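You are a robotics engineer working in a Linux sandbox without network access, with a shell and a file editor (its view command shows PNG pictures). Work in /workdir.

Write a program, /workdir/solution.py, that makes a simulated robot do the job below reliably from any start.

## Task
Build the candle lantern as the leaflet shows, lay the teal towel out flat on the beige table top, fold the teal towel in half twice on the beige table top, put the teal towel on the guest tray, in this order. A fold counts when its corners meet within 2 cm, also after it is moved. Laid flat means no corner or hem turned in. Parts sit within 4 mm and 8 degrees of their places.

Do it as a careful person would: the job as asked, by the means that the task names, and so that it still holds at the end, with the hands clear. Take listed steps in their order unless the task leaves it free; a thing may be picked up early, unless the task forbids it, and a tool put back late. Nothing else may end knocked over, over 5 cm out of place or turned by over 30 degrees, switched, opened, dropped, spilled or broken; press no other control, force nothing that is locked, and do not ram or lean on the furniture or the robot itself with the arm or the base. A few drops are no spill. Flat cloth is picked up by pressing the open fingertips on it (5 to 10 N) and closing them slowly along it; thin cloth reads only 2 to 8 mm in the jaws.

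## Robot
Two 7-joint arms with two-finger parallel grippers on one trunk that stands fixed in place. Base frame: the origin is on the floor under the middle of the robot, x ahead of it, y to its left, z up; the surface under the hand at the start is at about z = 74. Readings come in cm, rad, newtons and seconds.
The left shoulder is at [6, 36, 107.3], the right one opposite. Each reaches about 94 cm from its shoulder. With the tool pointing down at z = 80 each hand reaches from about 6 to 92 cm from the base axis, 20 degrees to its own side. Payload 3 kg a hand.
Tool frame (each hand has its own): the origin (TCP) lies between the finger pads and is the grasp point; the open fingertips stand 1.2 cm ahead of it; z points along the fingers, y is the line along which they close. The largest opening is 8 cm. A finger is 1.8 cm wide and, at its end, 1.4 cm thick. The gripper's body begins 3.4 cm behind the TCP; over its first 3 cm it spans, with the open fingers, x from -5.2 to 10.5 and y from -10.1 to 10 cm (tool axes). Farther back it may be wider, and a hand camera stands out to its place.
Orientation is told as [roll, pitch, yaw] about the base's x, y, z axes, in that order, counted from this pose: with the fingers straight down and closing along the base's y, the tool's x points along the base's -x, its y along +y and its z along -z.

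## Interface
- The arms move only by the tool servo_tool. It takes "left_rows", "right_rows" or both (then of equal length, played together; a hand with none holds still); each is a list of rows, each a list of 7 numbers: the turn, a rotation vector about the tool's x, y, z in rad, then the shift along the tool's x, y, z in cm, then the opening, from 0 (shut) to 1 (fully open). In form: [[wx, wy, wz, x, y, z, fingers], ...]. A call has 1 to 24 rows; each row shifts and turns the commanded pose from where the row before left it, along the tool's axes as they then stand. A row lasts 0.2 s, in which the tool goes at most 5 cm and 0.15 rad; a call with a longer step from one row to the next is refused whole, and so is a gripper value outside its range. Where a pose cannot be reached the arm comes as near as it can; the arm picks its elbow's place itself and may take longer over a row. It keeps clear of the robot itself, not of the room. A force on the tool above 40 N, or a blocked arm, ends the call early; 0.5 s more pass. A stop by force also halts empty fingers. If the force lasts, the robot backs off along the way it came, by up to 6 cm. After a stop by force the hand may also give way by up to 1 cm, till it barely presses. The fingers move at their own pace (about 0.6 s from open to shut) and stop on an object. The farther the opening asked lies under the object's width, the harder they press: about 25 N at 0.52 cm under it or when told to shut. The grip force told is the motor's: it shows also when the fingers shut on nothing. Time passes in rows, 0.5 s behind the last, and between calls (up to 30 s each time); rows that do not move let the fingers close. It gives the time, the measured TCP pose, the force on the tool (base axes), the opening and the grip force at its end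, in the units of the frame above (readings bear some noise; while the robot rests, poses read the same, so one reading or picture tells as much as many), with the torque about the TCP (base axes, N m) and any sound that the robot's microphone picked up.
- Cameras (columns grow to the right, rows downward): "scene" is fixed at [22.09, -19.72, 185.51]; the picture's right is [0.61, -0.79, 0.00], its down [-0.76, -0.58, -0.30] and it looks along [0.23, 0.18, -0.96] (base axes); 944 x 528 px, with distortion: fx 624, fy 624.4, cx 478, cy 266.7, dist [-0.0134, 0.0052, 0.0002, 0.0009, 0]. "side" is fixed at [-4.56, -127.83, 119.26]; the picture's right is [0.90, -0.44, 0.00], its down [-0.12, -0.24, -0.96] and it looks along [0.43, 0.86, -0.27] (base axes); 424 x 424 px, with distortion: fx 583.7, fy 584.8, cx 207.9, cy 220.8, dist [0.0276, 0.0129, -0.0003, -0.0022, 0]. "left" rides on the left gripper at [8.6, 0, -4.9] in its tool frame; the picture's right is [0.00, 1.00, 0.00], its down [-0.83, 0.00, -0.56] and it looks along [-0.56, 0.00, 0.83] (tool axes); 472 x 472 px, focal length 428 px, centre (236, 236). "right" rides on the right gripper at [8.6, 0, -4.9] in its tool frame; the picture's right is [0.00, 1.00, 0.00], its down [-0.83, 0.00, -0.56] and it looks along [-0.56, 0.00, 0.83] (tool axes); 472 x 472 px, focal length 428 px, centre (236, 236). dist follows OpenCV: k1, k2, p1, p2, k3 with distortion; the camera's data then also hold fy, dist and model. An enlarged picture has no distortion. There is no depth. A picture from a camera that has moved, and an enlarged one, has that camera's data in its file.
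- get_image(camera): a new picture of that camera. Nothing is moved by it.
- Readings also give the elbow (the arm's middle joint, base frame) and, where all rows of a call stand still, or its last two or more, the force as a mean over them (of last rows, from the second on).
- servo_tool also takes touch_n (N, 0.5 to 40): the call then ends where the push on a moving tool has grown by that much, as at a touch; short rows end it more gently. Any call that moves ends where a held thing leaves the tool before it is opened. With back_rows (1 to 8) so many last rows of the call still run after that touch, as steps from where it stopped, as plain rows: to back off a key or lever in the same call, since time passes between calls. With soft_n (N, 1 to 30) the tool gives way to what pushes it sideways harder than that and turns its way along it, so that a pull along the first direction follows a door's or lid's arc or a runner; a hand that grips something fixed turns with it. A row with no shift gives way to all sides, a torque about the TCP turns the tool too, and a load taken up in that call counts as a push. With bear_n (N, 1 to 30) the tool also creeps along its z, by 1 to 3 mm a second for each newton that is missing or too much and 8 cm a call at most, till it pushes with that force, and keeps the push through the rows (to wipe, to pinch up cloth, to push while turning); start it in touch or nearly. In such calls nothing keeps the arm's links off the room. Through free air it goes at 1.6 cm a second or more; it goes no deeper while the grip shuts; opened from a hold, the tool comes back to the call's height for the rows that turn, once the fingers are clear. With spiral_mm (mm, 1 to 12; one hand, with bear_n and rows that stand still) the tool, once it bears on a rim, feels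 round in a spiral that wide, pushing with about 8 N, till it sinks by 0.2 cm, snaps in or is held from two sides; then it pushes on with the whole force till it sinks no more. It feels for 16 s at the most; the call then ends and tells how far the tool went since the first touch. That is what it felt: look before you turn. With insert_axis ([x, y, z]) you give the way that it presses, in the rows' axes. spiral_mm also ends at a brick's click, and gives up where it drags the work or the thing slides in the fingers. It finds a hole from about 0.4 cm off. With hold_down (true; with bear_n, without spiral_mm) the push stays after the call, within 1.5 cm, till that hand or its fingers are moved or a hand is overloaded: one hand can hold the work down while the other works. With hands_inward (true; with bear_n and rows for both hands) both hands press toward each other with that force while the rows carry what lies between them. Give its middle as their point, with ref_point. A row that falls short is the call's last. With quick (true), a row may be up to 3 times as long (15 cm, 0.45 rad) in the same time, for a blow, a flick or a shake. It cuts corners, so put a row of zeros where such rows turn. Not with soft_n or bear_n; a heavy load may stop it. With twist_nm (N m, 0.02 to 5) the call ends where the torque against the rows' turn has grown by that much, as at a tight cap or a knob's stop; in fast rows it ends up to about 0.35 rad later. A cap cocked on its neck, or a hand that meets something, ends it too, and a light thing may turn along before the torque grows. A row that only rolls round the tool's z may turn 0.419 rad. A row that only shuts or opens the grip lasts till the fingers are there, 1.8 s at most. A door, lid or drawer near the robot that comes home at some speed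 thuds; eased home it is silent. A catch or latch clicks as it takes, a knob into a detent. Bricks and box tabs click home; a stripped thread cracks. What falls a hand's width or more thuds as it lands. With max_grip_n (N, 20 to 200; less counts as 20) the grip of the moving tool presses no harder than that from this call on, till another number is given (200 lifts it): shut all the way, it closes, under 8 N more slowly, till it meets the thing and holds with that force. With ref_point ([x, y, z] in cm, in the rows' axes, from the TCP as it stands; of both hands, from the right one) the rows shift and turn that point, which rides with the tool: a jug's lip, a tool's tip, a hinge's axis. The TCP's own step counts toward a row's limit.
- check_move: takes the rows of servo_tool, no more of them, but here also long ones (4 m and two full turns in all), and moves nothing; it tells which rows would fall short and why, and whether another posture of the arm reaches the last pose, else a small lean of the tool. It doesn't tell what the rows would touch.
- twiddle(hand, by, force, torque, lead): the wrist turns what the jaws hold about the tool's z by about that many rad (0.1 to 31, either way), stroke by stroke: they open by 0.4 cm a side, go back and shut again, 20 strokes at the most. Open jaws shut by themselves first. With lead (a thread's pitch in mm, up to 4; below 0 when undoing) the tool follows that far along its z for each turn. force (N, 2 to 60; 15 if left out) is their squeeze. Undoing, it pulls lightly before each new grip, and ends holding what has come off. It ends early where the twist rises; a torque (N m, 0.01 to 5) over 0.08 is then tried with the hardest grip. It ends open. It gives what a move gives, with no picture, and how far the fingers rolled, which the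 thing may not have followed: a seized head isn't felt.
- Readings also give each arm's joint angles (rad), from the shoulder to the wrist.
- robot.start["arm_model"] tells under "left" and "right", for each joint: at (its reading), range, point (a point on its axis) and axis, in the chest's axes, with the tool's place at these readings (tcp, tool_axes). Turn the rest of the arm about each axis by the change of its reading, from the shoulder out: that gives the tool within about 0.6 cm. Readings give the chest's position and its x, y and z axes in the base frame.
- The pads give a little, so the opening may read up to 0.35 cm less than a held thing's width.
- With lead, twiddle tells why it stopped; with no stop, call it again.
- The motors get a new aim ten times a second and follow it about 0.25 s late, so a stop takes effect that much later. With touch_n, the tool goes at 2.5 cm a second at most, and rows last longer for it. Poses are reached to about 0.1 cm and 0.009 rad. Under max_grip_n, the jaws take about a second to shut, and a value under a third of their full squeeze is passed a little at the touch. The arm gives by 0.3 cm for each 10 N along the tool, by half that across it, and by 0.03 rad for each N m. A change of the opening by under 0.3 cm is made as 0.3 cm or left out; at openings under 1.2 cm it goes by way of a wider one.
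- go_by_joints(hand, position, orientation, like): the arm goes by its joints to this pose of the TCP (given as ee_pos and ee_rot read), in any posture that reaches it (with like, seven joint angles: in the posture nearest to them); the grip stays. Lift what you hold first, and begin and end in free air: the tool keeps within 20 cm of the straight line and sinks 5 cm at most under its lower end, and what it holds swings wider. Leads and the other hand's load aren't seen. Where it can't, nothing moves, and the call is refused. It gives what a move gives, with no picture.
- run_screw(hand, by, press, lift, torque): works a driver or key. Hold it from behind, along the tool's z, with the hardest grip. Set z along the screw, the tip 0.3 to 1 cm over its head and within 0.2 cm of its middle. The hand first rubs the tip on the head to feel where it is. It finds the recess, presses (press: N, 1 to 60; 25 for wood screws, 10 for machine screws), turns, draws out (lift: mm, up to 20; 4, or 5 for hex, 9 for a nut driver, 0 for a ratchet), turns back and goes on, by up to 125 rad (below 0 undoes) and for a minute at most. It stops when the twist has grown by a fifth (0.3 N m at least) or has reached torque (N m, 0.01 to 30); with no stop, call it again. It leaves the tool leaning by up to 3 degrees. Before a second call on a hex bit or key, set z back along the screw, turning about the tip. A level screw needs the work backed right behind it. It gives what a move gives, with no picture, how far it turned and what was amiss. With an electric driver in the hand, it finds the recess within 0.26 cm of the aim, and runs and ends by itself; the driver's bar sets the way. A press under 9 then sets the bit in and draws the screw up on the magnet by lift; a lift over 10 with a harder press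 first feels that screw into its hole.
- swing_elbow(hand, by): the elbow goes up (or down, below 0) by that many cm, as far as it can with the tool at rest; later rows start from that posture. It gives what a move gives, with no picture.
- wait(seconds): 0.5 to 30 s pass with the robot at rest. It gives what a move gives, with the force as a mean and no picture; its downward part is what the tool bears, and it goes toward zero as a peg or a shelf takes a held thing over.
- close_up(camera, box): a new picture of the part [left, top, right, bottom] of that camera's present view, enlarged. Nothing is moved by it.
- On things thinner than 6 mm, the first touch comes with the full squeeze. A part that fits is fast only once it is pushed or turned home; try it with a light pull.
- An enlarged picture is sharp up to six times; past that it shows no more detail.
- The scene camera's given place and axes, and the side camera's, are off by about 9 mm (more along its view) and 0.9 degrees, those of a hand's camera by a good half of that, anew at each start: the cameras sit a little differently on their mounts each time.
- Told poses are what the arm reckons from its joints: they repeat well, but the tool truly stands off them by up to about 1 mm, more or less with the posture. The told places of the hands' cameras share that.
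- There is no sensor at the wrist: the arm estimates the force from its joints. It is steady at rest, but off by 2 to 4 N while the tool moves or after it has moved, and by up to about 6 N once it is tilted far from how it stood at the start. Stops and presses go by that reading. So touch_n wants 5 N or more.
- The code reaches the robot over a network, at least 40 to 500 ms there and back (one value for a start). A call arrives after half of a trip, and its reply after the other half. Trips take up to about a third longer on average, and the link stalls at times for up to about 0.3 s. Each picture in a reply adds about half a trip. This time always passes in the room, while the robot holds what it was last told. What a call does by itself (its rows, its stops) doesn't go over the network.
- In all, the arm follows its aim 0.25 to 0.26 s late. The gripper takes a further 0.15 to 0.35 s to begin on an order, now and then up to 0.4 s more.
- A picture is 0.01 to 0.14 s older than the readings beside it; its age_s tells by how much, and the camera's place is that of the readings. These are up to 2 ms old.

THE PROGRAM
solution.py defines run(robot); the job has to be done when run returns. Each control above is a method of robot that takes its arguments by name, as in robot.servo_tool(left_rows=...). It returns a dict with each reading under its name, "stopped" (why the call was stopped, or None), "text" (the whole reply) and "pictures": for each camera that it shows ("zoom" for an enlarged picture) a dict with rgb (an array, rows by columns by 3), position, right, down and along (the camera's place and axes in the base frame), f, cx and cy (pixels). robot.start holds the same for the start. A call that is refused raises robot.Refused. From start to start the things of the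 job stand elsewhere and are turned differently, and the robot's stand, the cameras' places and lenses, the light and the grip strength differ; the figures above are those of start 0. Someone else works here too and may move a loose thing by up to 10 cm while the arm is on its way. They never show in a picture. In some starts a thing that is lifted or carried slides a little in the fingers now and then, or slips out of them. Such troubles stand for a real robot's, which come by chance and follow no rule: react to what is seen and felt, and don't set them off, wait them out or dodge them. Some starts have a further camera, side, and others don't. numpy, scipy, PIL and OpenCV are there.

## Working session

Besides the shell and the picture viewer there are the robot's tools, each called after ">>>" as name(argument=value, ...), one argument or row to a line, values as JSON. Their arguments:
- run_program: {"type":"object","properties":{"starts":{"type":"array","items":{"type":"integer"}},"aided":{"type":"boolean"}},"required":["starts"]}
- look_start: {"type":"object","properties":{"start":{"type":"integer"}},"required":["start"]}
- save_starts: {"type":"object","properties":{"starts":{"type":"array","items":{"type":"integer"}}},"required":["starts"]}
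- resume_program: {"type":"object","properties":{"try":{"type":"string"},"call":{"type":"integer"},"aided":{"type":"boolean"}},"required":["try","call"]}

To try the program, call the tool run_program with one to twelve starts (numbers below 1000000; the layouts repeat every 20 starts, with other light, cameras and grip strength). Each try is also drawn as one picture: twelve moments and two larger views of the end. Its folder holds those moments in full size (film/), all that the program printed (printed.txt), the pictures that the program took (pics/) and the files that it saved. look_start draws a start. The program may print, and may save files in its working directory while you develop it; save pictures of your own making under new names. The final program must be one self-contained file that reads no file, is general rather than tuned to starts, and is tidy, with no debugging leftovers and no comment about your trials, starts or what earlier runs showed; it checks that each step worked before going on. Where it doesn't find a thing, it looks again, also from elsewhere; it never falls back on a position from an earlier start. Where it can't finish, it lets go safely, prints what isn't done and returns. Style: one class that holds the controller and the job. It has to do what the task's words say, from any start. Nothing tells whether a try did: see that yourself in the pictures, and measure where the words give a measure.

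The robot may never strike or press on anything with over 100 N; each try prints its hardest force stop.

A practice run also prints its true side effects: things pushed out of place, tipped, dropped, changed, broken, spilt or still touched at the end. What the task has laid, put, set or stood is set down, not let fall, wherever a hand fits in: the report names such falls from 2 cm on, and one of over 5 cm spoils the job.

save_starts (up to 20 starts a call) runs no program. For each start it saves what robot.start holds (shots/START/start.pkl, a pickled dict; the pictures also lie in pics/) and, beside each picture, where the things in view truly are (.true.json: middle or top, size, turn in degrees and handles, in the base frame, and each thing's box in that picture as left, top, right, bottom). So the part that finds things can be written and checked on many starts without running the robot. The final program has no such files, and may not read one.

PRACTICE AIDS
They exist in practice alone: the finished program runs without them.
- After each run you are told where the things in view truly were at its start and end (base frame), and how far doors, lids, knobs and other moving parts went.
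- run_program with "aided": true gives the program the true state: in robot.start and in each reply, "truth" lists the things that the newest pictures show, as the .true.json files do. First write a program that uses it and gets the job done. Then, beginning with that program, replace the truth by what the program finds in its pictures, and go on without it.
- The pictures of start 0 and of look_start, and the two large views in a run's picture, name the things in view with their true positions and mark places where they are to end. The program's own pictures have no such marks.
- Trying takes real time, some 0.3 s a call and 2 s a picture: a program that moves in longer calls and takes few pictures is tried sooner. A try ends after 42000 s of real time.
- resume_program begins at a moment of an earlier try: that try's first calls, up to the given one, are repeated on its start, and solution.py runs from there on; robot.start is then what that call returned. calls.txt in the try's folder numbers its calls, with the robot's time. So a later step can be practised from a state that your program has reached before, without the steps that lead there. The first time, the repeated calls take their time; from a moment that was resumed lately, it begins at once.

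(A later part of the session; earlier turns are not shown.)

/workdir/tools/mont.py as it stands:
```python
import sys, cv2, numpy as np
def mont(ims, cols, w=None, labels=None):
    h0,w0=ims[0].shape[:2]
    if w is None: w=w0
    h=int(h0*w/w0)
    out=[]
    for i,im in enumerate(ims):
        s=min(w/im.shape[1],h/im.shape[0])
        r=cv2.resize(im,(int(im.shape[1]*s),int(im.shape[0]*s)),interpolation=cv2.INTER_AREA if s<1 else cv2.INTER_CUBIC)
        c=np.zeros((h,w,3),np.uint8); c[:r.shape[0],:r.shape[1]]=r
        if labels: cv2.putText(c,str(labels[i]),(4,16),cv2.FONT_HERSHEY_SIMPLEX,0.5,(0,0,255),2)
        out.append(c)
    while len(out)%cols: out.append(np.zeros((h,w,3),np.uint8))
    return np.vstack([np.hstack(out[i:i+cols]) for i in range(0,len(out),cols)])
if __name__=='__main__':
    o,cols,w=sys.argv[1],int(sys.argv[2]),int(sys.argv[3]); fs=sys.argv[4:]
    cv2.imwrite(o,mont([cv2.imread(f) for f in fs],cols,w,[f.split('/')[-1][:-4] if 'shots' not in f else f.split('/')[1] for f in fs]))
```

View /workdir/v/a.png

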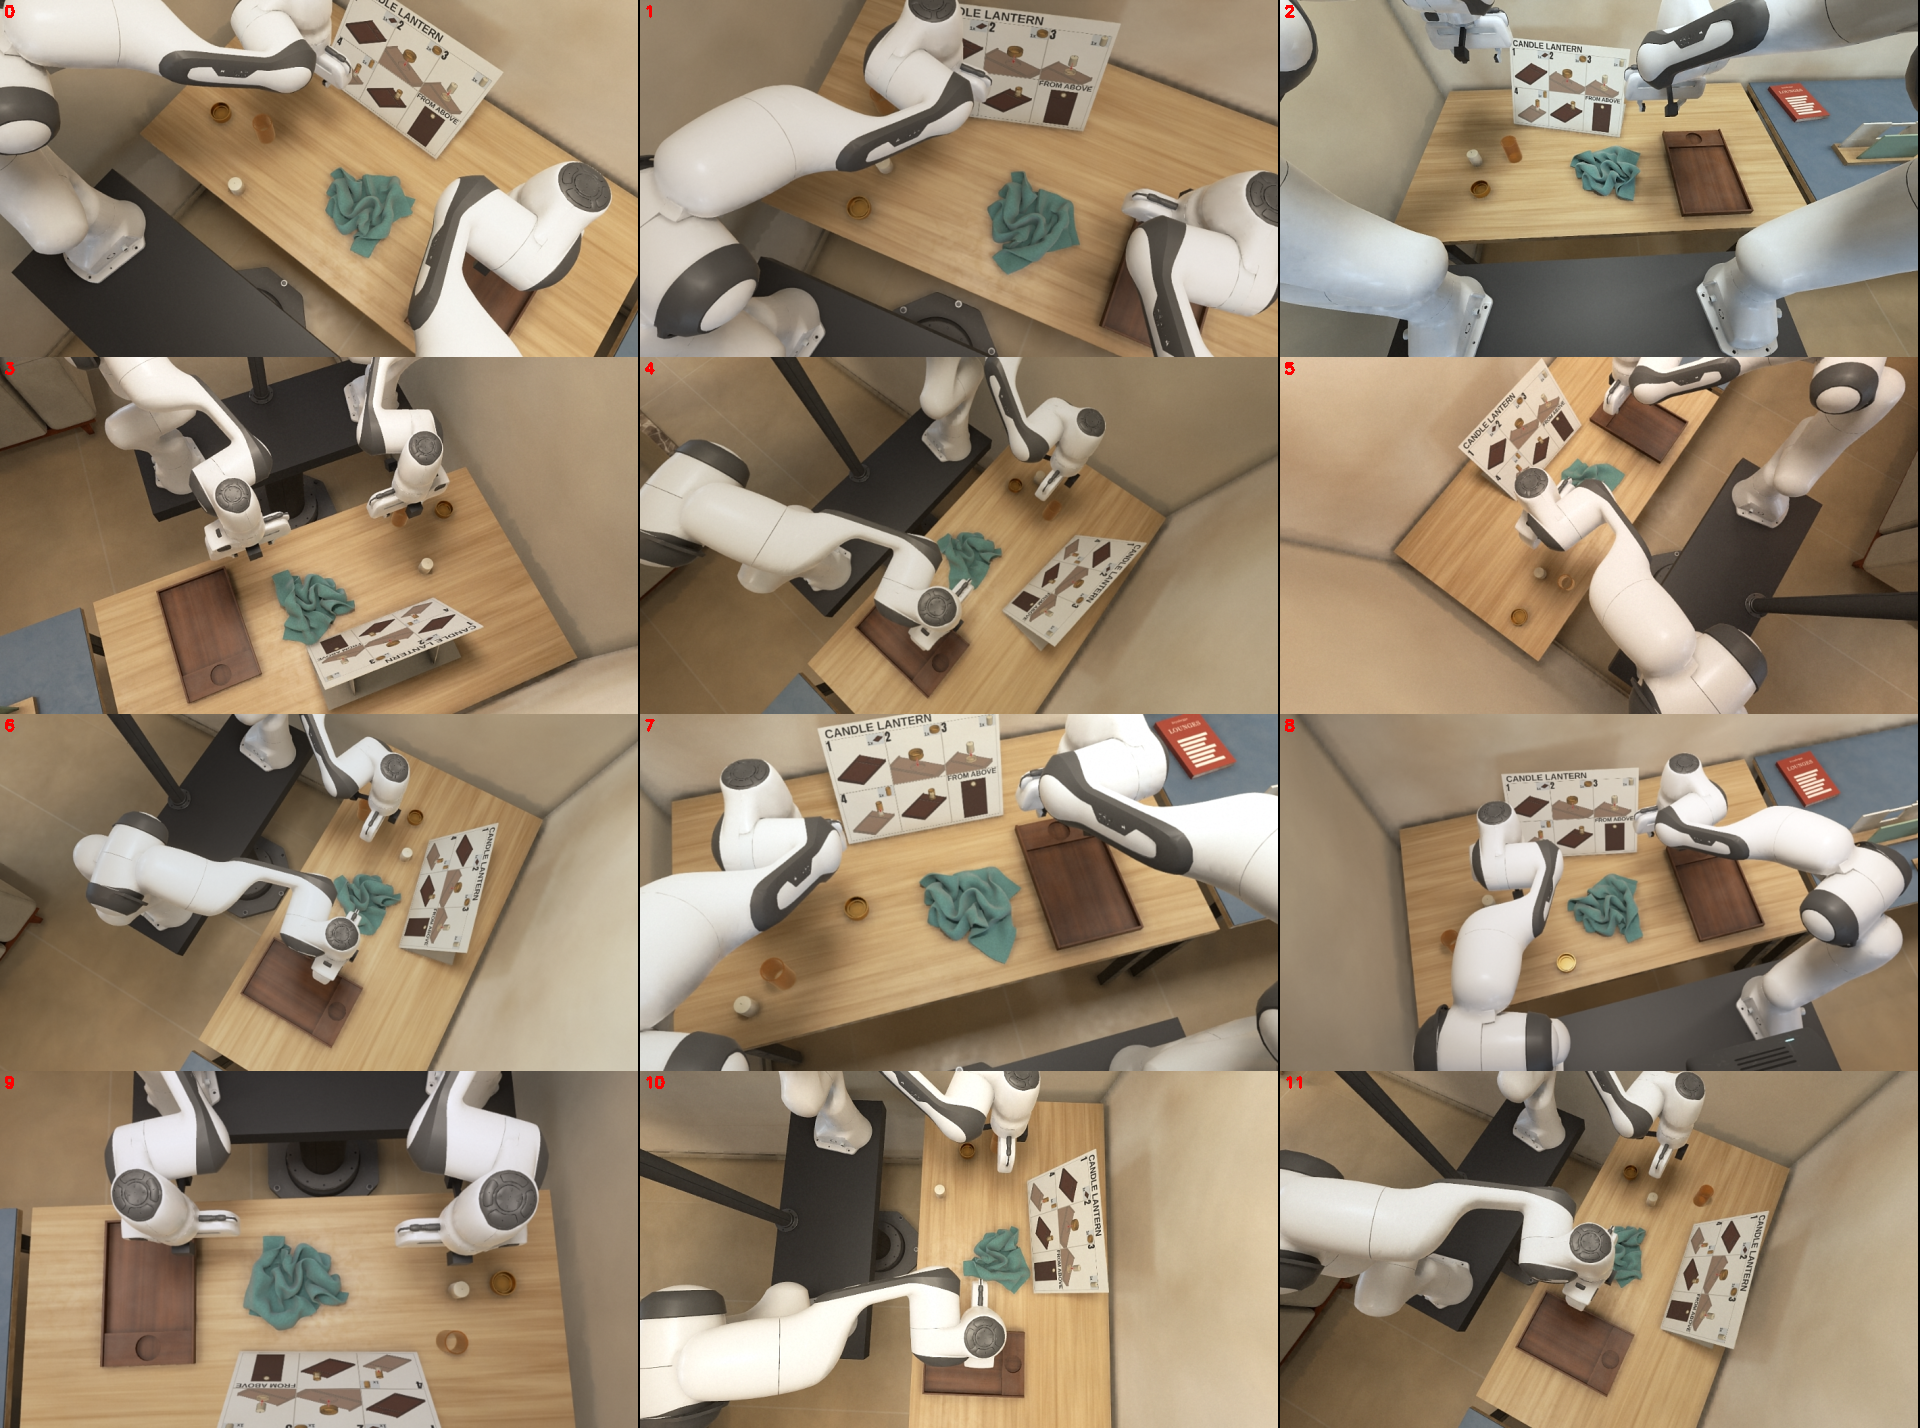

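View /workdir/v/b.png

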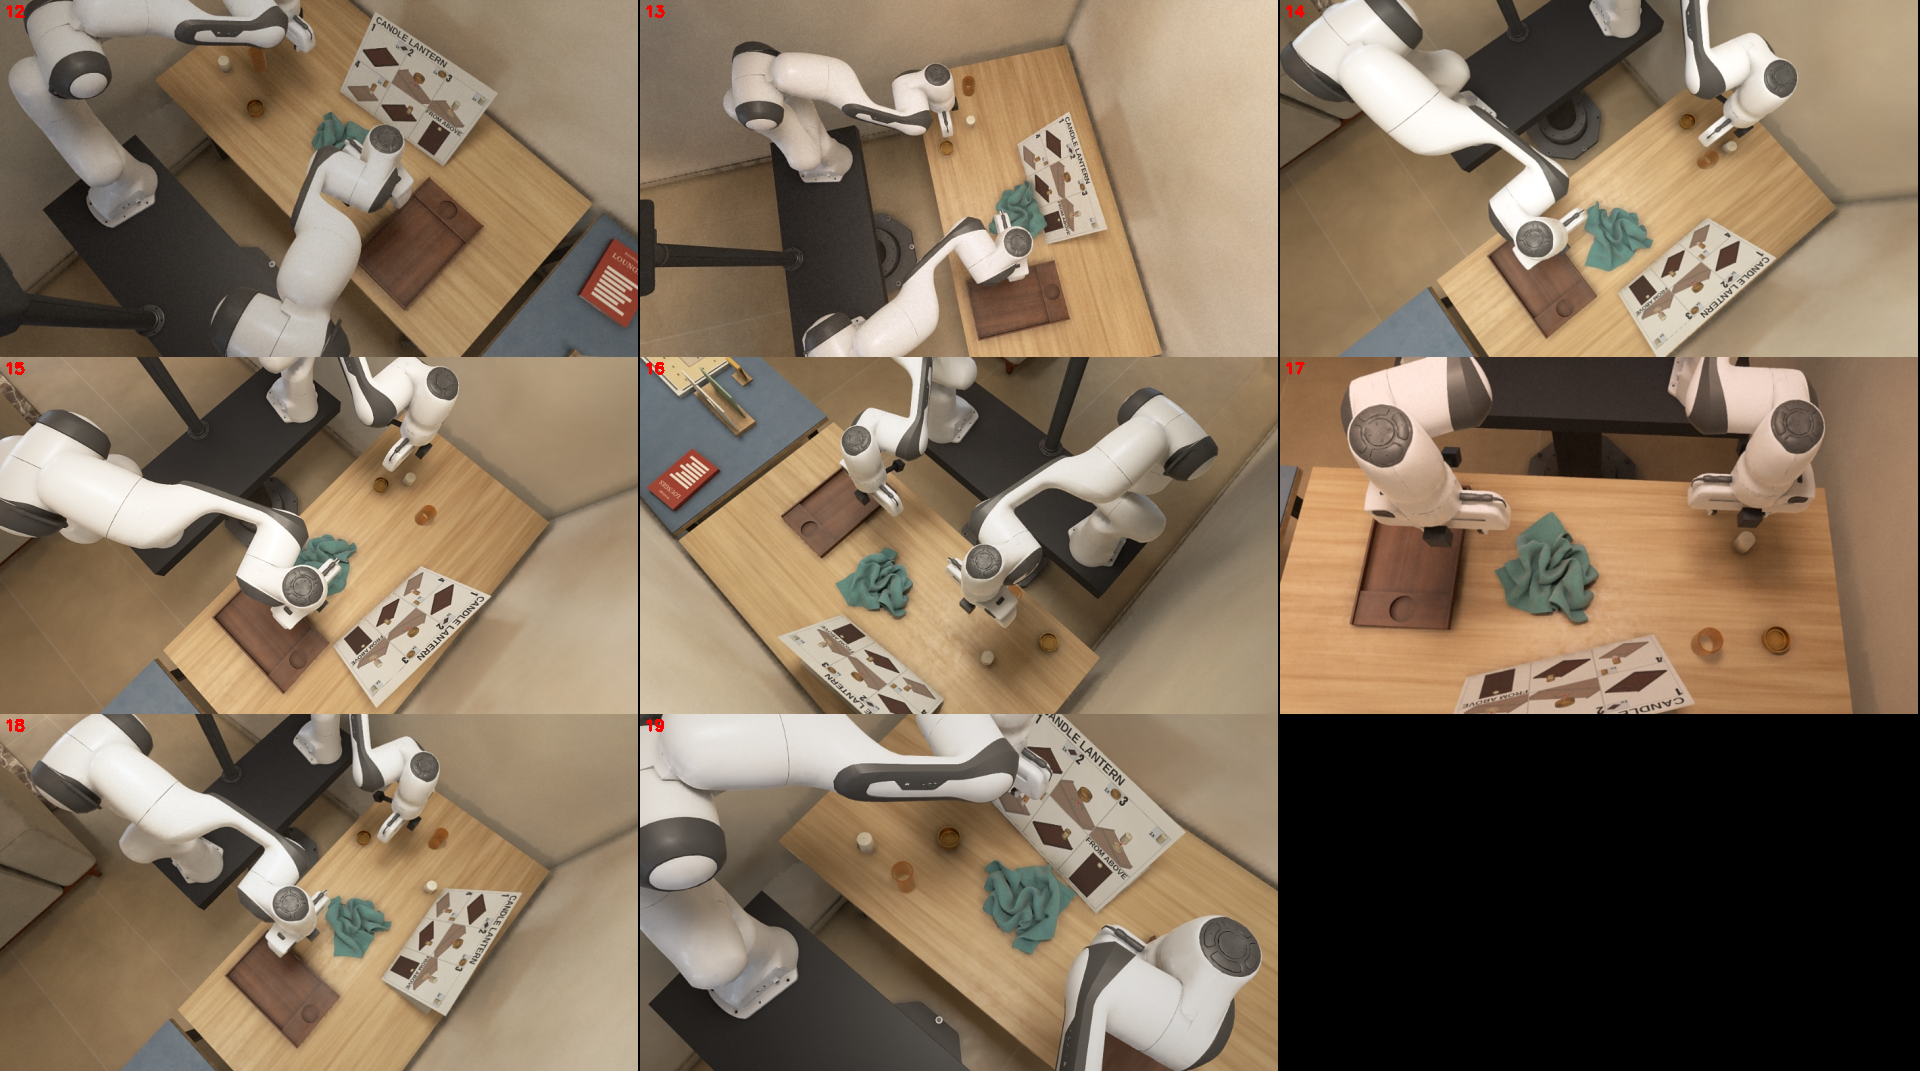

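```bash
cd /workdir; mkdir -p dev; cat > dev/base.py <<'E'
import math, time, pickle
import numpy as np, cv2
from scipy.spatial.transform import Rotation as Rot
R0=np.diag([-1.,1.,-1.])
def rot(roll=0.,pitch=0.,yaw=0.):
    return Rot.from_euler('xyz',[roll,pitch,yaw]).as_matrix()@R0
def A(*a): return np.array(a,float)
class B:
    def __init__(s,robot):
        s.r=robot; s.last=robot.start; s.pose={}; s.grip={}; s.n=0; s.truth={}
        s.note(robot.start)
        for h in('left','right'):
            s.sync(h); g=s.last[h+'_finger_gap']; s.grip[h]=0. if s.last[h+'_finger_force']>5 else min(1,g/7.99)
    def note(s,r):
        s.last=r
        for t in r.get('truth') or []:
            s.truth[t['name']+('_top' if 'top' in t else '')]=t
        return r
    def sync(s,h):
        s.pose[h]=(np.array(s.last[h+'_ee_pos'],float),rot(*s.last[h+'_ee_rot']))
    def say(s,*a):
        r=s.last
        print(f"[{r['t']:.1f}]",*a,'| L',r['left_ee_pos'],r['left_finger_gap'],r['left_wrist_force'],'| R',r['right_ee_pos'],r['right_finger_gap'],r['right_wrist_force'],r.get('stopped'),flush=True)
    def rows(s,h,way):
        p,R=s.pose[h]; out=[]
        for q,Q,g in way:
            out.append([*map(float,Rot.from_matrix(R.T@Q).as_rotvec()),*map(float,R.T@(q-p)),float(g)]); p,R=q,Q
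        return out
    def play(s,ways,**kw):
        n=len(next(iter(ways.values())))
        for i in range(0,n,24):
            a={h+'_rows':s.rows(h,w[i:i+24]) for h,w in ways.items()}
            r=s.note(s.r.servo_tool(**a,**kw))
            for h,w in ways.items():
                q,Q,g=w[i:i+24][-1]; s.pose[h]=(q,Q); s.grip[h]=g
                if r['stopped'] or 'bear_n' in kw or np.linalg.norm(q-r[h+'_ee_pos'])>1.0: s.sync(h)
            if r['stopped']: break
        return r
    def move(s,left=None,right=None,step=4.5,turn=0.14,nmin=1,**kw):
        T={}
        for h,t in(('left',left),('right',right)):
            if t is None: continue
            p,R=s.pose[h]; t=list(t)+[None]*(3-len(t))
            T[h]=(p,R,p if t[0] is None else np.array(t[0],float),R if t[1] is None else t[1],s.grip[h] if t[2] is None else t[2])
        n=nmin
        for p,R,q,Q,g in T.values():
            n=max(n,math.ceil(np.linalg.norm(q-p)/step),math.ceil(Rot.from_matrix(R.T@Q).magnitude()/turn))
        W={}
        for h,(p,R,q,Q,g) in T.items():
            w=Rot.from_matrix(R.T@Q).as_rotvec()
            W[h]=[(p+(q-p)*k/n,R@Rot.from_rotvec(w*k/n).as_matrix(),g) for k in range(1,n+1)]
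        return s.play(W,**kw)
    def go(s,h,p=None,R=None,g=None,**kw):
        return s.move(**{h:(p,R,g)},**kw)
    def pic(s,cam,name=None,box=None):
        r=s.note(s.r.get_image(camera=cam) if box is None else s.r.close_up(camera=cam,box=[int(b) for b in box]))
        P=r['pictures']; p=P['zoom'] if box is not None else P[cam]
        if name:
            pickle.dump((p,r.get('truth')),open(name+'.pkl','wb')); cv2.imwrite(name+'.png',p['rgb'][...,::-1])
        return p
def project(c,P):
    d=np.asarray(P,float)-c['position']; z=d@c['along']; x=d@c['right']/z; y=d@c['down']/z
    if c.get('dist') is not None:
        k1,k2,p1,p2,k3=c['dist']; r=x*x+y*y; f=1+k1*r+k2*r*r+k3*r**3
        x,y=x*f+2*p1*x*y+p2*(r+2*x*x),y*f+p1*(r+2*y*y)+2*p2*x*y
    return np.stack([c['cx']+c['f']*x,c['cy']+c.get('fy',c['f'])*y],-1)
E
cat > dev/e1.py <<'E'
def run(robot):
    b=B(robot); t0=time.time()
    print(robot.start.keys()); print(robot.start.get('truth'))
    r=b.move(left=(A(45,35,112),rot(0,0,0)),right=(A(45,-40,112),rot(0,0,0)))
    print(r['text']); print({k:type(v) for k,v in r.items()}, r['pictures'].keys()); print(time.time()-t0)
    b.pic('scene','s0'); print(time.time()-t0)
    b.go('right',A(50,0,108),rot(0,-0.45,0)); b.say('leaflet')
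    b.pic('right','leaf')
    b.pic('right','leaf1',[0,100,236,336]);b.pic('right','leaf2',[236,100,472,336]);b.pic('right','leaf3',[0,236,236,472]);b.pic('right','leaf4',[236,236,472,472])
    print(b.last['text'])
    b.go('right',A(50,-12.5,105),rot(0,0.59,0)); b.say('towel'); b.pic('right','towel')
    b.go('right',A(64,-48.5,92),rot(0,0.59,0)); b.say('tray'); b.pic('right','tray')
    b.go('left',A(50,28,100),rot(0,0.3,0)); b.say('parts'); b.pic('left','parts')
    b.go('left',A(43,36.3,86),rot(0,0.,0)); b.say('cup'); b.pic('left','cup')
    print(time.time()-t0)
E
cat dev/base.py dev/e1.py > solution.py
```

```text
(no output)
```

>>> run_program(
  starts=[0],
  aided=true,
)

```text
start 0: the program ran to its end; ended at 16 s after 16 calls; force stops 0; side effects: none; picture: runs/002_start0/film.png
truly, at the start (base frame, cm): brass candle cup middle [47.4, 36.3, 75.1], turned 120.0 degrees; votive candle middle [33.4, 17.6, 76.7], turned 42.0 degrees; amber glass chimney middle [50.2, 21.9, 78.2], turned -113.0 degrees; teal towel middle [50.0, -12.5, 76.1], its own corners [[43.2, -10.2, 74.3], [52.0, 0.4, 75.0], [60.7, -22.1, 74.3], [38.8, -16.4, 75.2]], 27% lying open; beige table top top [63.4, -14.0, 74.0], turned -90.0 degrees; guest tray top [46.9, -48.5, 74.6], turned -90.0 degrees; leaflet middle [84.0, 0.4, 87.3], turned -92.0 degrees; guest tray middle [50.4, -48.5, 75.1], turned -90.0 degrees
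truly, at the end (base frame, cm): brass candle cup middle [47.4, 36.3, 75.1], turned 120.0 degrees; votive candle middle [33.4, 17.6, 76.7], turned 42.0 degrees; amber glass chimney middle [50.2, 21.9, 78.2], turned -113.0 degrees; teal towel middle [50.0, -12.5, 76.1], its own corners [[43.2, -10.2, 74.3], [52.0, 0.4, 75.0], [60.7, -22.1, 74.3], [38.8, -16.4, 75.2]], 27% lying open; beige table top top [63.4, -14.0, 74.0], turned -90.0 degrees; guest tray top [46.9, -48.5, 74.6], turned -90.0 degrees; guest tray middle [50.4, -48.5, 75.1], turned -90.0 degrees
5.1], 'size': [22.0, 35.0, 2.2], 'yaw': -90.0, 'tilt': 0, 'foot_top_z': [74.0, 76.2]}]
t: 2.8
left_ee_pos: [45.14, 35.01, 112.05]
left_ee_rot: [0.0, 0.0, 0.0]
left_wrist_force: [-0.5, -1.8, 0.7]
left_wrist_torque: [0.03, 0.02, 0.07]
left_finger_gap: 7.99
left_finger_force: 0.1
left_joint angles: [0.131, -0.518, -0.093, 2.456, -0.049, 1.204, 0.07]
left_elbow: [-2.41, 37.91, 138.8]
right_ee_pos: [44.96, -40.02, 111.98]
right_ee_rot: [0.0, 0.002, 0.002]
right_wrist_force: [0.6, -0.8, 0.6]
right_wrist_torque: [0.12, 0.04, -0.03]
right_finger_gap: 7.99
right_finger_force: 0.0
right_joint angles: [-0.052, -0.517, -0.044, 2.456, -0.023, 1.203, -0.084]
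right_elbow: [-2.39, -35.9, 138.8]
left joints allow a turn about the tool's z of: [4.712, -2.967]
right joints allow a turn about the tool's z of: [3.142, -4.538]
chest position: [0.01, 0.01, 107.31]
chest axes: [[1.0, 0.0, 0.0], [0.0, 1.0, 0.0], [0.0, 0.0, 1.0]]
{'stopped': <class 'NoneType'>, 'text': <class 'str'>, 't': <class 'float'>, 'left_ee_pos': <class 'list'>, 'left_ee_rot': <class 'list'>, 'left_wrist_force': <class 'list'>, 'left_wrist_torque': <class 'list'>, 'left_finger_gap': <class 'float'>, 'left_finger_force': <class 'float'>, 'left_joint angles': <class 'list'>, 'left_elbow': <class 'list'>, 'right_ee_pos': <class 'list'>, 'right_ee_rot': <class 'list'>, 'right_wrist_force': <class 'list'>, 'right_wrist_torque': <class 'list'>, 'right_finger_gap': <class 'float'>, 'right_finger_force': <class 'float'>, 'right_joint angles': <class 'list'>, 'right_elbow': <class 'list'>, "left joints allow a turn about the tool's z of": <class 'list'>, "right joints allow a turn about the tool's z of": <class 'list'>, 'chest position': <class 'list'>, 'chest axes': <class 'list'>, 'truth': <class 'list'>, 'pictures': <class 'dict'>} dict_keys([])
7.5674052238464355
9.435237646102905
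[5.7] leaflet | L [45.14, 35.03, 112.04] 7.99 [-0.8, -0.4, 1.0] | R [49.98, 0.0, 108.0] 7.99 [1.7, -3.8, -0.6] None
2.00 times; it has an f, cx and cy of its own
[9.0] towel | L [45.16, 35.0, 112.04] 7.99 [-1.6, -1.2, 0.0] | R [50.02, -12.49, 105.06] 7.99 [0.6, -0.5, 2.0] None
[11.8] tray | L [45.12, 35.03, 112.05] 7.99 [-0.6, -0.9, -0.7] | R [64.02, -48.53, 92.0] 7.99 [-2.1, -0.8, 2.3] None
[14.2] parts | L [50.04, 28.05, 100.1] 7.99 [-1.5, -1.0, -0.3] | R [63.97, -48.49, 92.03] 7.99 [-1.6, -0.6, 1.7] None
[15.8] cup | L [42.97, 36.34, 86.16] 7.99 [-0.3, -1.1, 2.1] | R [63.97, -48.51, 92.03] 7.99 [0.0, 0.0, 1.5] None
44.39953017234802
```

```bash
cd /workdir; ls runs/002_start0 runs/002_start0/*/ | head -80; cat runs/002_start0/calls.txt | cut -c1-200; d=runs/002_start0; python3 tools/mont.py v/a.png 3 600 $d/leaf.png $d/towel.png $d/tray.png $d/parts.png $d/cup.png $d/leaf1.png
```

```text
runs/002_start0:
calls.txt
cup.pkl
cup.png
film
film.png
leaf.pkl
leaf.png
leaf1.pkl
leaf1.png
leaf2.pkl
leaf2.png
leaf3.pkl
leaf3.png
leaf4.pkl
leaf4.png
parts.pkl
parts.png
pics
printed.txt
s0.pkl
s0.png
solution.py
towel.pkl
towel.png
tray.pkl
tray.png

runs/002_start0/film/:
00_0s.png
01_0s.png
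02_3s.png
03_3s.png
04_3s.png
05_9s.png
06_9s.png
07_14s.png
08_14s.png
09_14s.png
10_16s.png
11_16s.png

runs/002_start0/pics/:
000_left.json
000_left.png
000_right.json
000_right.png
000_scene.json
000_scene.png
000_side.json
000_side.png
002_scene.json
002_scene.png
004_right.json
004_right.png
005_zoom.json
005_zoom.png
006_zoom.json
006_zoom.png
007_zoom.json
007_zoom.png
008_zoom.json
008_zoom.png
011_right.json
011_right.png
013_right.json
013_right.png
016_left.json
016_left.png
018_left.json
018_left.png
1 2.8 s servo_tool
2 2.9 s get_image
3 5.7 s servo_tool
4 5.8 s get_image
5 6.0 s close_up
6 6.2 s close_up
7 6.3 s close_up
8 6.5 s close_up
9 9.0 s servo_tool
10 9.1 s get_image
11 11.8 s servo_tool
12 11.9 s get_image
13 14.2 s servo_tool
14 14.3 s get_image
15 15.8 s servo_tool
16 15.9 s get_image
```

View /workdir/v/a.png

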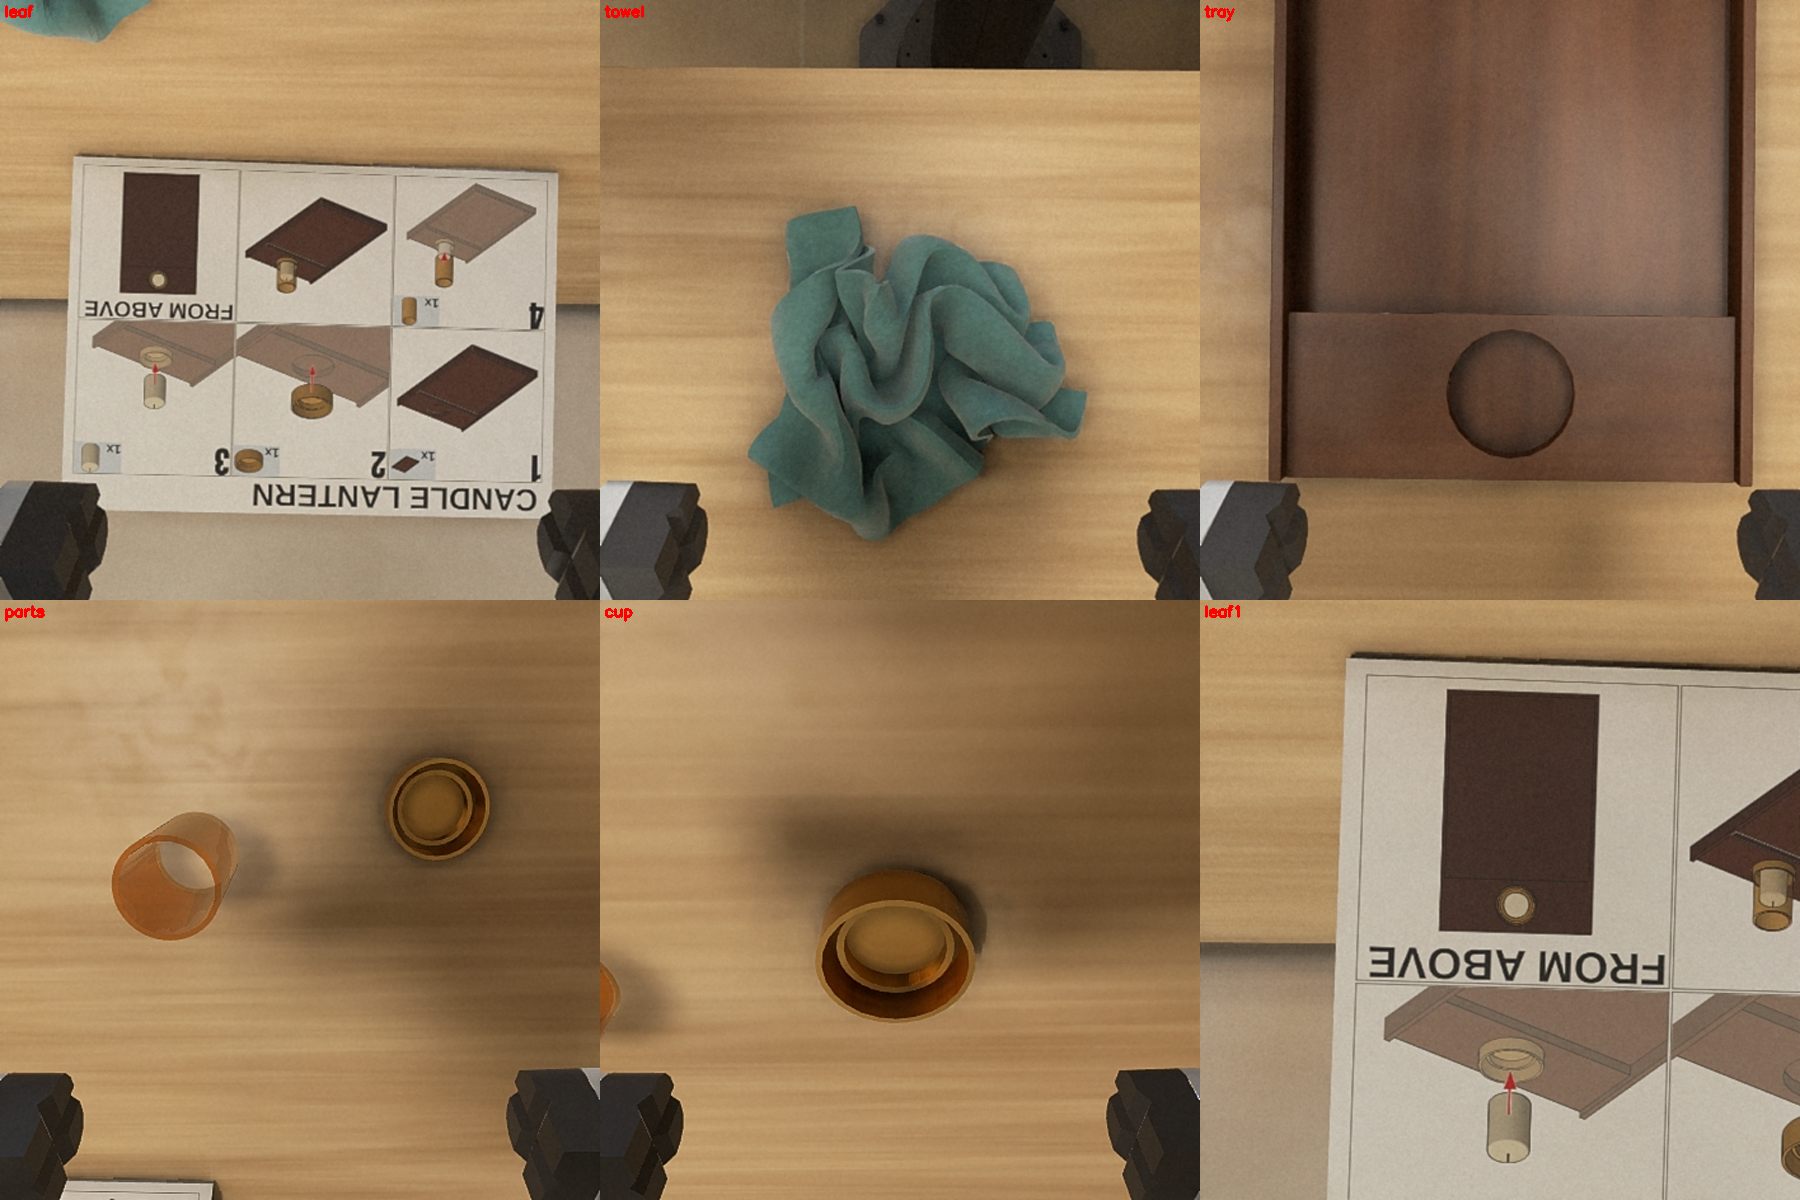

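```bash
cd /workdir; cat > dev/e2.py <<'E'
def run(robot):
    b=B(robot); t0=time.time()
    b.move(left=(A(45,35,112),rot(0,0,0)),right=(A(58,-21,85),rot(0,0,0),0.5))
    b.say('above')
    b.go('right',A(59.0,-20.8,77.0),rot(0,0,0),0.5); b.say('near'); print(time.time()-t0)
    b.pic('right','a0')
    b.go('right',A(59.0,-20.8,74.5),step=0.4,touch_n=6); b.say('touch'); print(b.last['text']); print(time.time()-t0)
    p,R=b.pose['right']
    r=b.play({'right':[(p,R,g) for g in list(np.linspace(0.45,0,8))+[0,0]]},bear_n=6); b.say('closed'); print(r['text']); print(time.time()-t0)
    b.pic('right','a1',[136,300,336,472])
    b.go('right',b.pose['right'][0]+A(0,0,5),step=1); b.say('up'); b.pic('right','a2'); print(time.time()-t0)
    b.go('right',A(48,-15,125),step=3); b.say('up'); print(time.time()-t0)
    b.note(robot.wait(seconds=1.5)); b.say('w'); print(time.time()-t0)
    b.pic('side','a3'); print(b.truth['teal towel'])
    b.pic('right','a4'); b.pic('scene','a5')
    b.go('left',A(48,30,112),rot(0,-0.98,-1.57)); b.say('look'); b.pic('left','a6'); print(b.truth['teal towel'])
    print(time.time()-t0)
E
cat dev/base.py dev/e2.py > solution.py
```

```text
(no output)
```

>>> run_program(
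  starts=[0],
  aided=true,
)

```text
start 0: the program ran to its end; ended at 22 s after 15 calls; force stops 0; side effects: gt towel is still touched; picture: runs/003_start0/film.png
truly, at the start (base frame, cm): brass candle cup middle [47.4, 36.3, 75.1], turned 120.0 degrees; votive candle middle [33.4, 17.6, 76.7], turned 42.0 degrees; amber glass chimney middle [50.2, 21.9, 78.2], turned -113.0 degrees; teal towel middle [50.0, -12.5, 76.1], its own corners [[43.2, -10.2, 74.3], [52.0, 0.4, 75.0], [60.7, -22.1, 74.3], [38.8, -16.4, 75.2]], 27% lying open; beige table top top [63.4, -14.0, 74.0], turned -90.0 degrees; guest tray top [46.9, -48.5, 74.6], turned -90.0 degrees; leaflet middle [84.0, 0.4, 87.3], turned -92.0 degrees; guest tray middle [50.4, -48.5, 75.1], turned -90.0 degrees
truly, at the end (base frame, cm): brass candle cup middle [47.4, 36.3, 75.1], turned 120.0 degrees; votive candle middle [33.4, 17.6, 76.7], turned 42.0 degrees; amber glass chimney middle [50.2, 21.9, 78.2], turned -113.0 degrees; teal towel middle [47.2, -15.0, 100.8], its own corners [[42.8, -11.7, 75.6], [53.0, -22.5, 84.5], [50.3, -15.2, 122.8], [42.1, -21.8, 102.9]], 12% lying open; beige table top top [63.4, -14.0, 74.0], turned -90.0 degrees; guest tray top [46.9, -48.5, 74.6], turned -90.0 degrees
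t position: [-0.01, 0.01, 107.31]
chest axes: [[1.0, 0.0, 0.0002], [0.0, 1.0, 0.0], [-0.0002, 0.0, 1.0]]
stopped in row 6 (right hand): the force on the tool changed by as much as was asked; the commanded pose now lies on the row's line, as far along as the tool got
36.48311448097229
[10.6] closed | L [45.09, 34.88, 112.1] 7.99 [-0.7, -0.6, 0.3] | R [58.94, -20.74, 76.24] 0.81 [-0.5, 0.2, 7.1] None
t: 10.6
left_ee_pos: [45.09, 34.88, 112.1]
left_ee_rot: [0.0, 0.0, 0.0]
left_wrist_force: [-0.7, -0.6, 0.3]
left_mean force: [-0.8, -0.7, 0.32]
left_wrist_torque: [0.01, 0.07, 0.08]
left_finger_gap: 7.99
left_finger_force: 0.1
left_joint angles: [0.133, -0.52, -0.089, 2.456, -0.049, 1.206, 0.073]
left_elbow: [-2.41, 37.91, 138.8]
right_ee_pos: [58.94, -20.74, 76.24]
right_ee_rot: [0.002, 0.002, -0.002]
right_wrist_force: [-0.5, 0.2, 7.1]
right_mean force: [0.76, -0.6, 6.81]
right_wrist_torque: [-0.01, 0.11, -0.05]
right_finger_gap: 0.81
right_finger_force: 20.3
right_joint angles: [0.183, 0.578, 0.084, 2.175, -0.115, 0.394, 0.363]
right_elbow: [29.59, -30.9, 129.29]
right joints allow a turn about the tool's z of: [2.443, -4.712]
chest position: [0.0, 0.02, 107.31]
chest axes: [[1.0, 0.0, 0.0001], [0.0, 1.0, -0.0001], [-0.0001, 0.0001, 1.0]]
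73.69294452667236
[12.4] up | L [45.11, 34.87, 112.1] 7.99 [-0.7, -0.6, 0.1] | R [58.91, -20.89, 80.96] 0.7 [1.7, -0.6, 1.1] None
92.55460858345032
[16.5] up | L [45.1, 34.88, 112.1] 7.99 [-0.7, -0.4, 0.4] | R [47.93, -15.12, 124.68] 0.7 [2.1, -0.5, -0.4] None
126.71229696273804
[18.6] w | L [45.11, 34.88, 112.1] 7.99 [-0.8, -0.3, 0.2] | R [47.95, -15.13, 124.65] 0.7 [2.2, -0.7, -0.6] None
138.95750522613525
{'name': 'teal towel', 'centre': [47.8, -14.5, 100.8], 'corners': [[47.0, -7.4, 78.4], [42.6, -21.6, 102.7], [55.0, -20.5, 84.4], [51.2, -6.3, 81.0]], 'top_z': 125.3, 'own_corners': [[44.3, -11.3, 75.6], [55.0, -20.5, 84.4], [50.3, -15.2, 122.8], [42.6, -21.6, 102.7]], 'lies_open': 0.12}
[22.0] look | L [46.45, 32.83, 112.06] 7.99 [-0.3, 0.2, 2.1] | R [47.95, -15.1, 124.65] 0.7 [1.0, -1.8, 1.1] stopped in row 8 (left hand): the arm was blocked (forearm on something outside); the commanded pose is now the measured one
{'name': 'teal towel', 'centre': [47.3, -14.9, 100.8], 'corners': [[42.2, -22.0, 102.9], [53.1, -22.3, 84.5], [52.2, -9.0, 81.4], [41.5, -12.7, 87.1]], 'top_z': 125.3, 'own_corners': [[43.0, -11.5, 75.6], [53.1, -22.3, 84.5], [50.3, -15.2, 122.8], [42.2, -22.0, 102.9]], 'lies_open': 0.12}
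165.50408625602722
```

```bash
cd /workdir; d=runs/003_start0; head -30 $d/printed.txt | cut -c1-200; python3 tools/mont.py v/a.png 3 600 $d/a[0-5].png
```

```text
[2.8] above | L [45.1, 34.88, 112.11] 7.99 [0.3, -1.5, 0.3] | R [58.03, -21.11, 85.0] 4.0 [1.2, -1.2, 0.8] None
[4.5] near | L [45.1, 34.87, 112.1] 7.99 [-1.0, -1.1, 0.7] | R [58.97, -20.85, 76.97] 4.0 [1.3, -0.8, 0.5] None
19.488354444503784
[6.4] touch | L [45.09, 34.87, 112.1] 7.99 [-1.0, -0.9, 0.5] | R [58.99, -20.83, 76.01] 4.0 [2.1, -1.8, 3.8] stopped in row 6 (right hand): the force on the tool changed by as much as was asked; the c
t: 6.4
left_ee_pos: [45.09, 34.87, 112.1]
left_ee_rot: [0.0, 0.0, 0.0]
left_wrist_force: [-1.0, -0.9, 0.5]
left_wrist_torque: [0.02, 0.04, 0.09]
left_finger_gap: 7.99
left_finger_force: 0.0
left_joint angles: [0.133, -0.52, -0.089, 2.456, -0.049, 1.206, 0.073]
left_elbow: [-2.41, 37.91, 138.8]
right_ee_pos: [58.99, -20.83, 76.01]
right_ee_rot: [0.004, -0.002, 0.002]
right_wrist_force: [2.1, -1.8, 3.8]
right_wrist_torque: [0.21, 0.02, -0.11]
right_finger_gap: 4.0
right_finger_force: 0.4
right_joint angles: [0.182, 0.585, 0.086, 2.175, -0.117, 0.386, 0.36]
right_elbow: [29.78, -30.9, 129.09]
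right joints allow a turn about the tool's z of: [2.443, -4.712]
chest position: [-0.01, 0.01, 107.31]
chest axes: [[1.0, 0.0, 0.0002], [0.0, 1.0, 0.0], [-0.0002, 0.0, 1.0]]
stopped in row 6 (right hand): the force on the tool changed by as much as was asked; the commanded pose now lies on the row's line, as far along as the tool got
36.48311448097229
[10.6] closed | L [45.09, 34.88, 112.1] 7.99 [-0.7, -0.6, 0.3] | R [58.94, -20.74, 76.24] 0.81 [-0.5, 0.2, 7.1] None
t: 10.6
left_ee_pos: [45.09, 34.88, 112.1]
left_ee_rot: [0.0, 0.0, 0.0]
```

View /workdir/v/a.png

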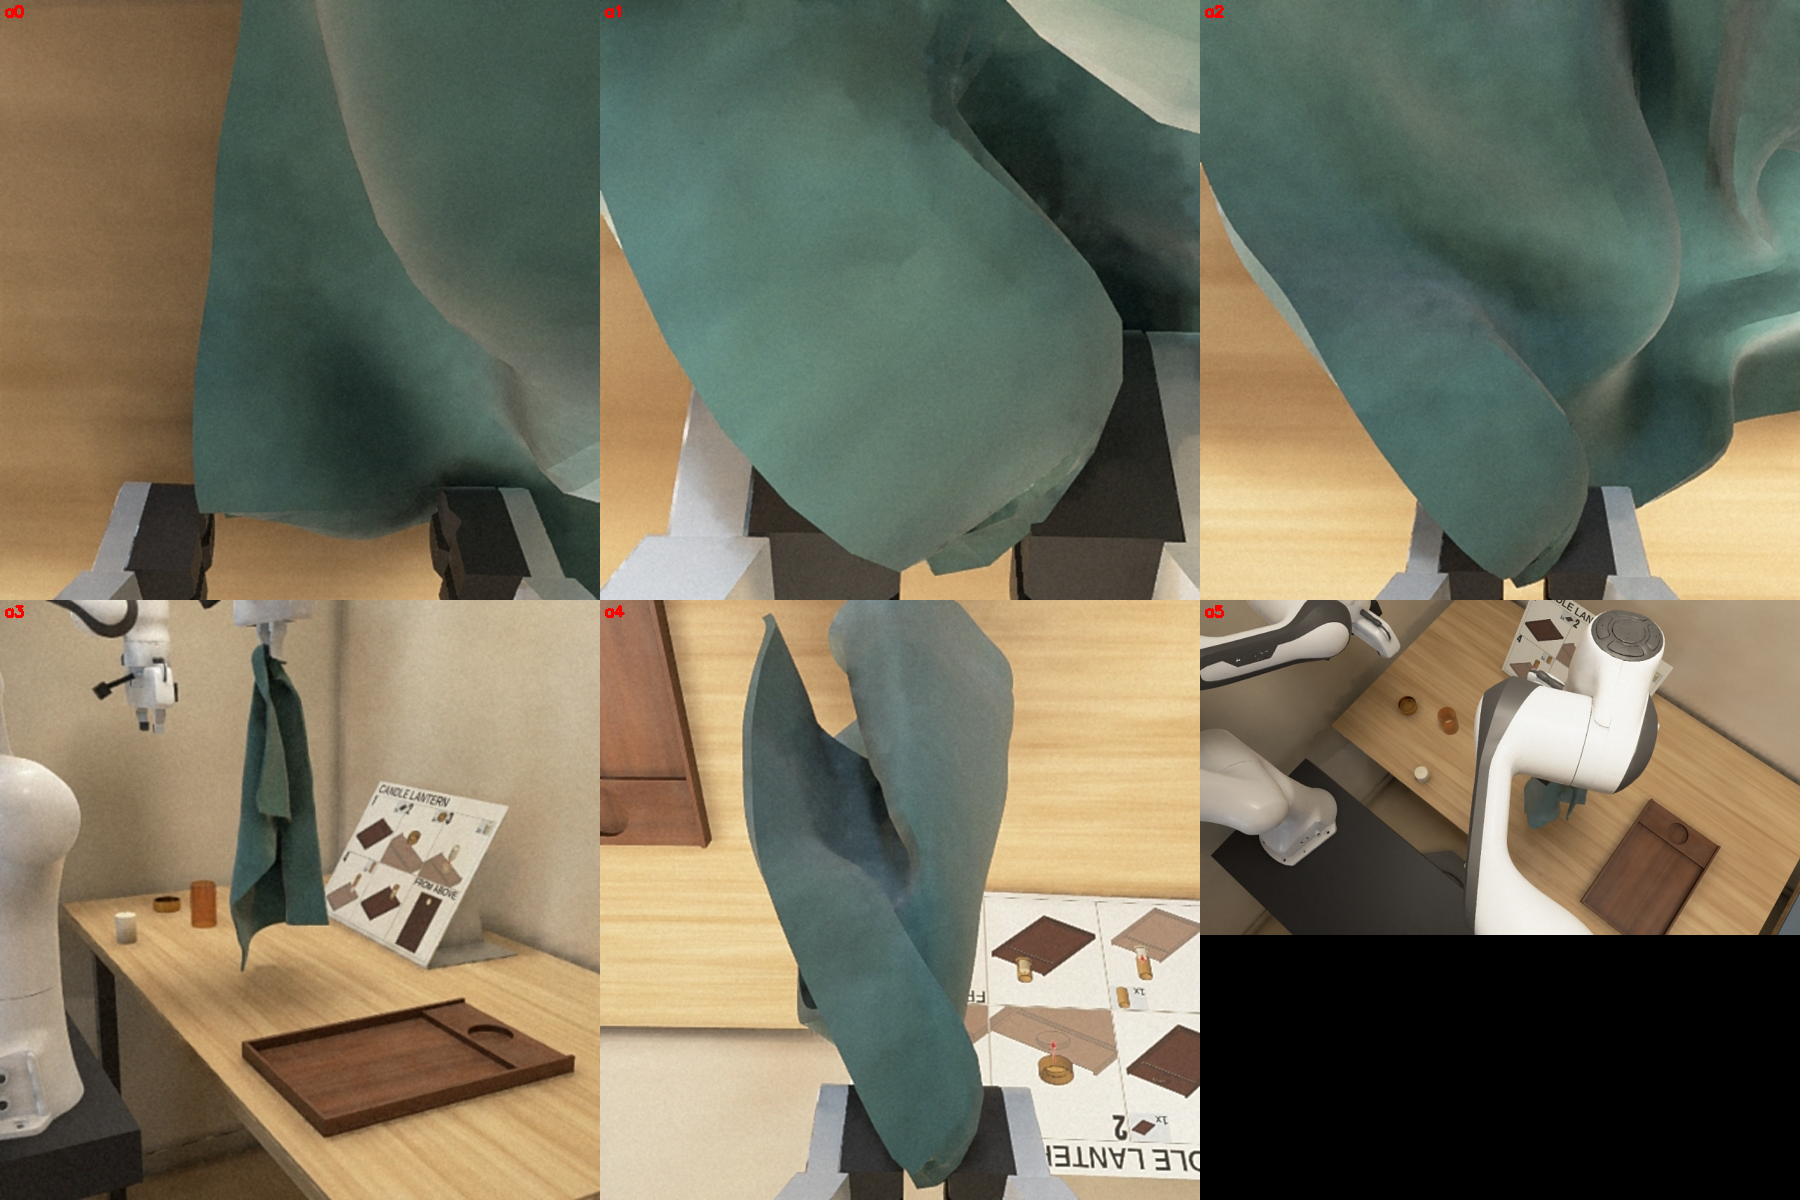

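```bash
cd /workdir
python3 - <<'E'
import pickle,numpy as np,cv2,sys,json
sys.path.insert(0,'dev')
from base import *
# ortho views to measure the wall and leaflet
ims=[]
for i in (13,10,8):
    s=pickle.load(open(f'shots/{i}/start.pkl','rb')); c=s['pictures']['scene']
    T={t['name']+('_top' if 'top' in t else ''):t for t in json.load(open(f'shots/{i}/pics/000_scene.true.json'))['things']}
    cx,cy,_=T['beige table top_top']['top']
    for z in (74,0):
        X,Y=np.meshgrid(np.arange(cx+60,cx-90,-0.4),np.arange(cy+90,cy-80,-0.4),indexing='ij')
        uv=project(c,np.stack([X,Y,np.full_like(X,z)],-1)).astype(np.float32)
        im=cv2.remap(c['rgb'][...,::-1],uv[...,0],uv[...,1],cv2.INTER_LINEAR).copy()
        cv2.rectangle(im,(int(26/.4),int(26/.4)),(int(154/.4),int(94/.4)),(0,0,255),1)
        ims.append(im)
cv2.imwrite('v/a.png',np.vstack([np.hstack(ims[0::2]),np.hstack(ims[1::2])]))
E
```

```text
(no output)
```

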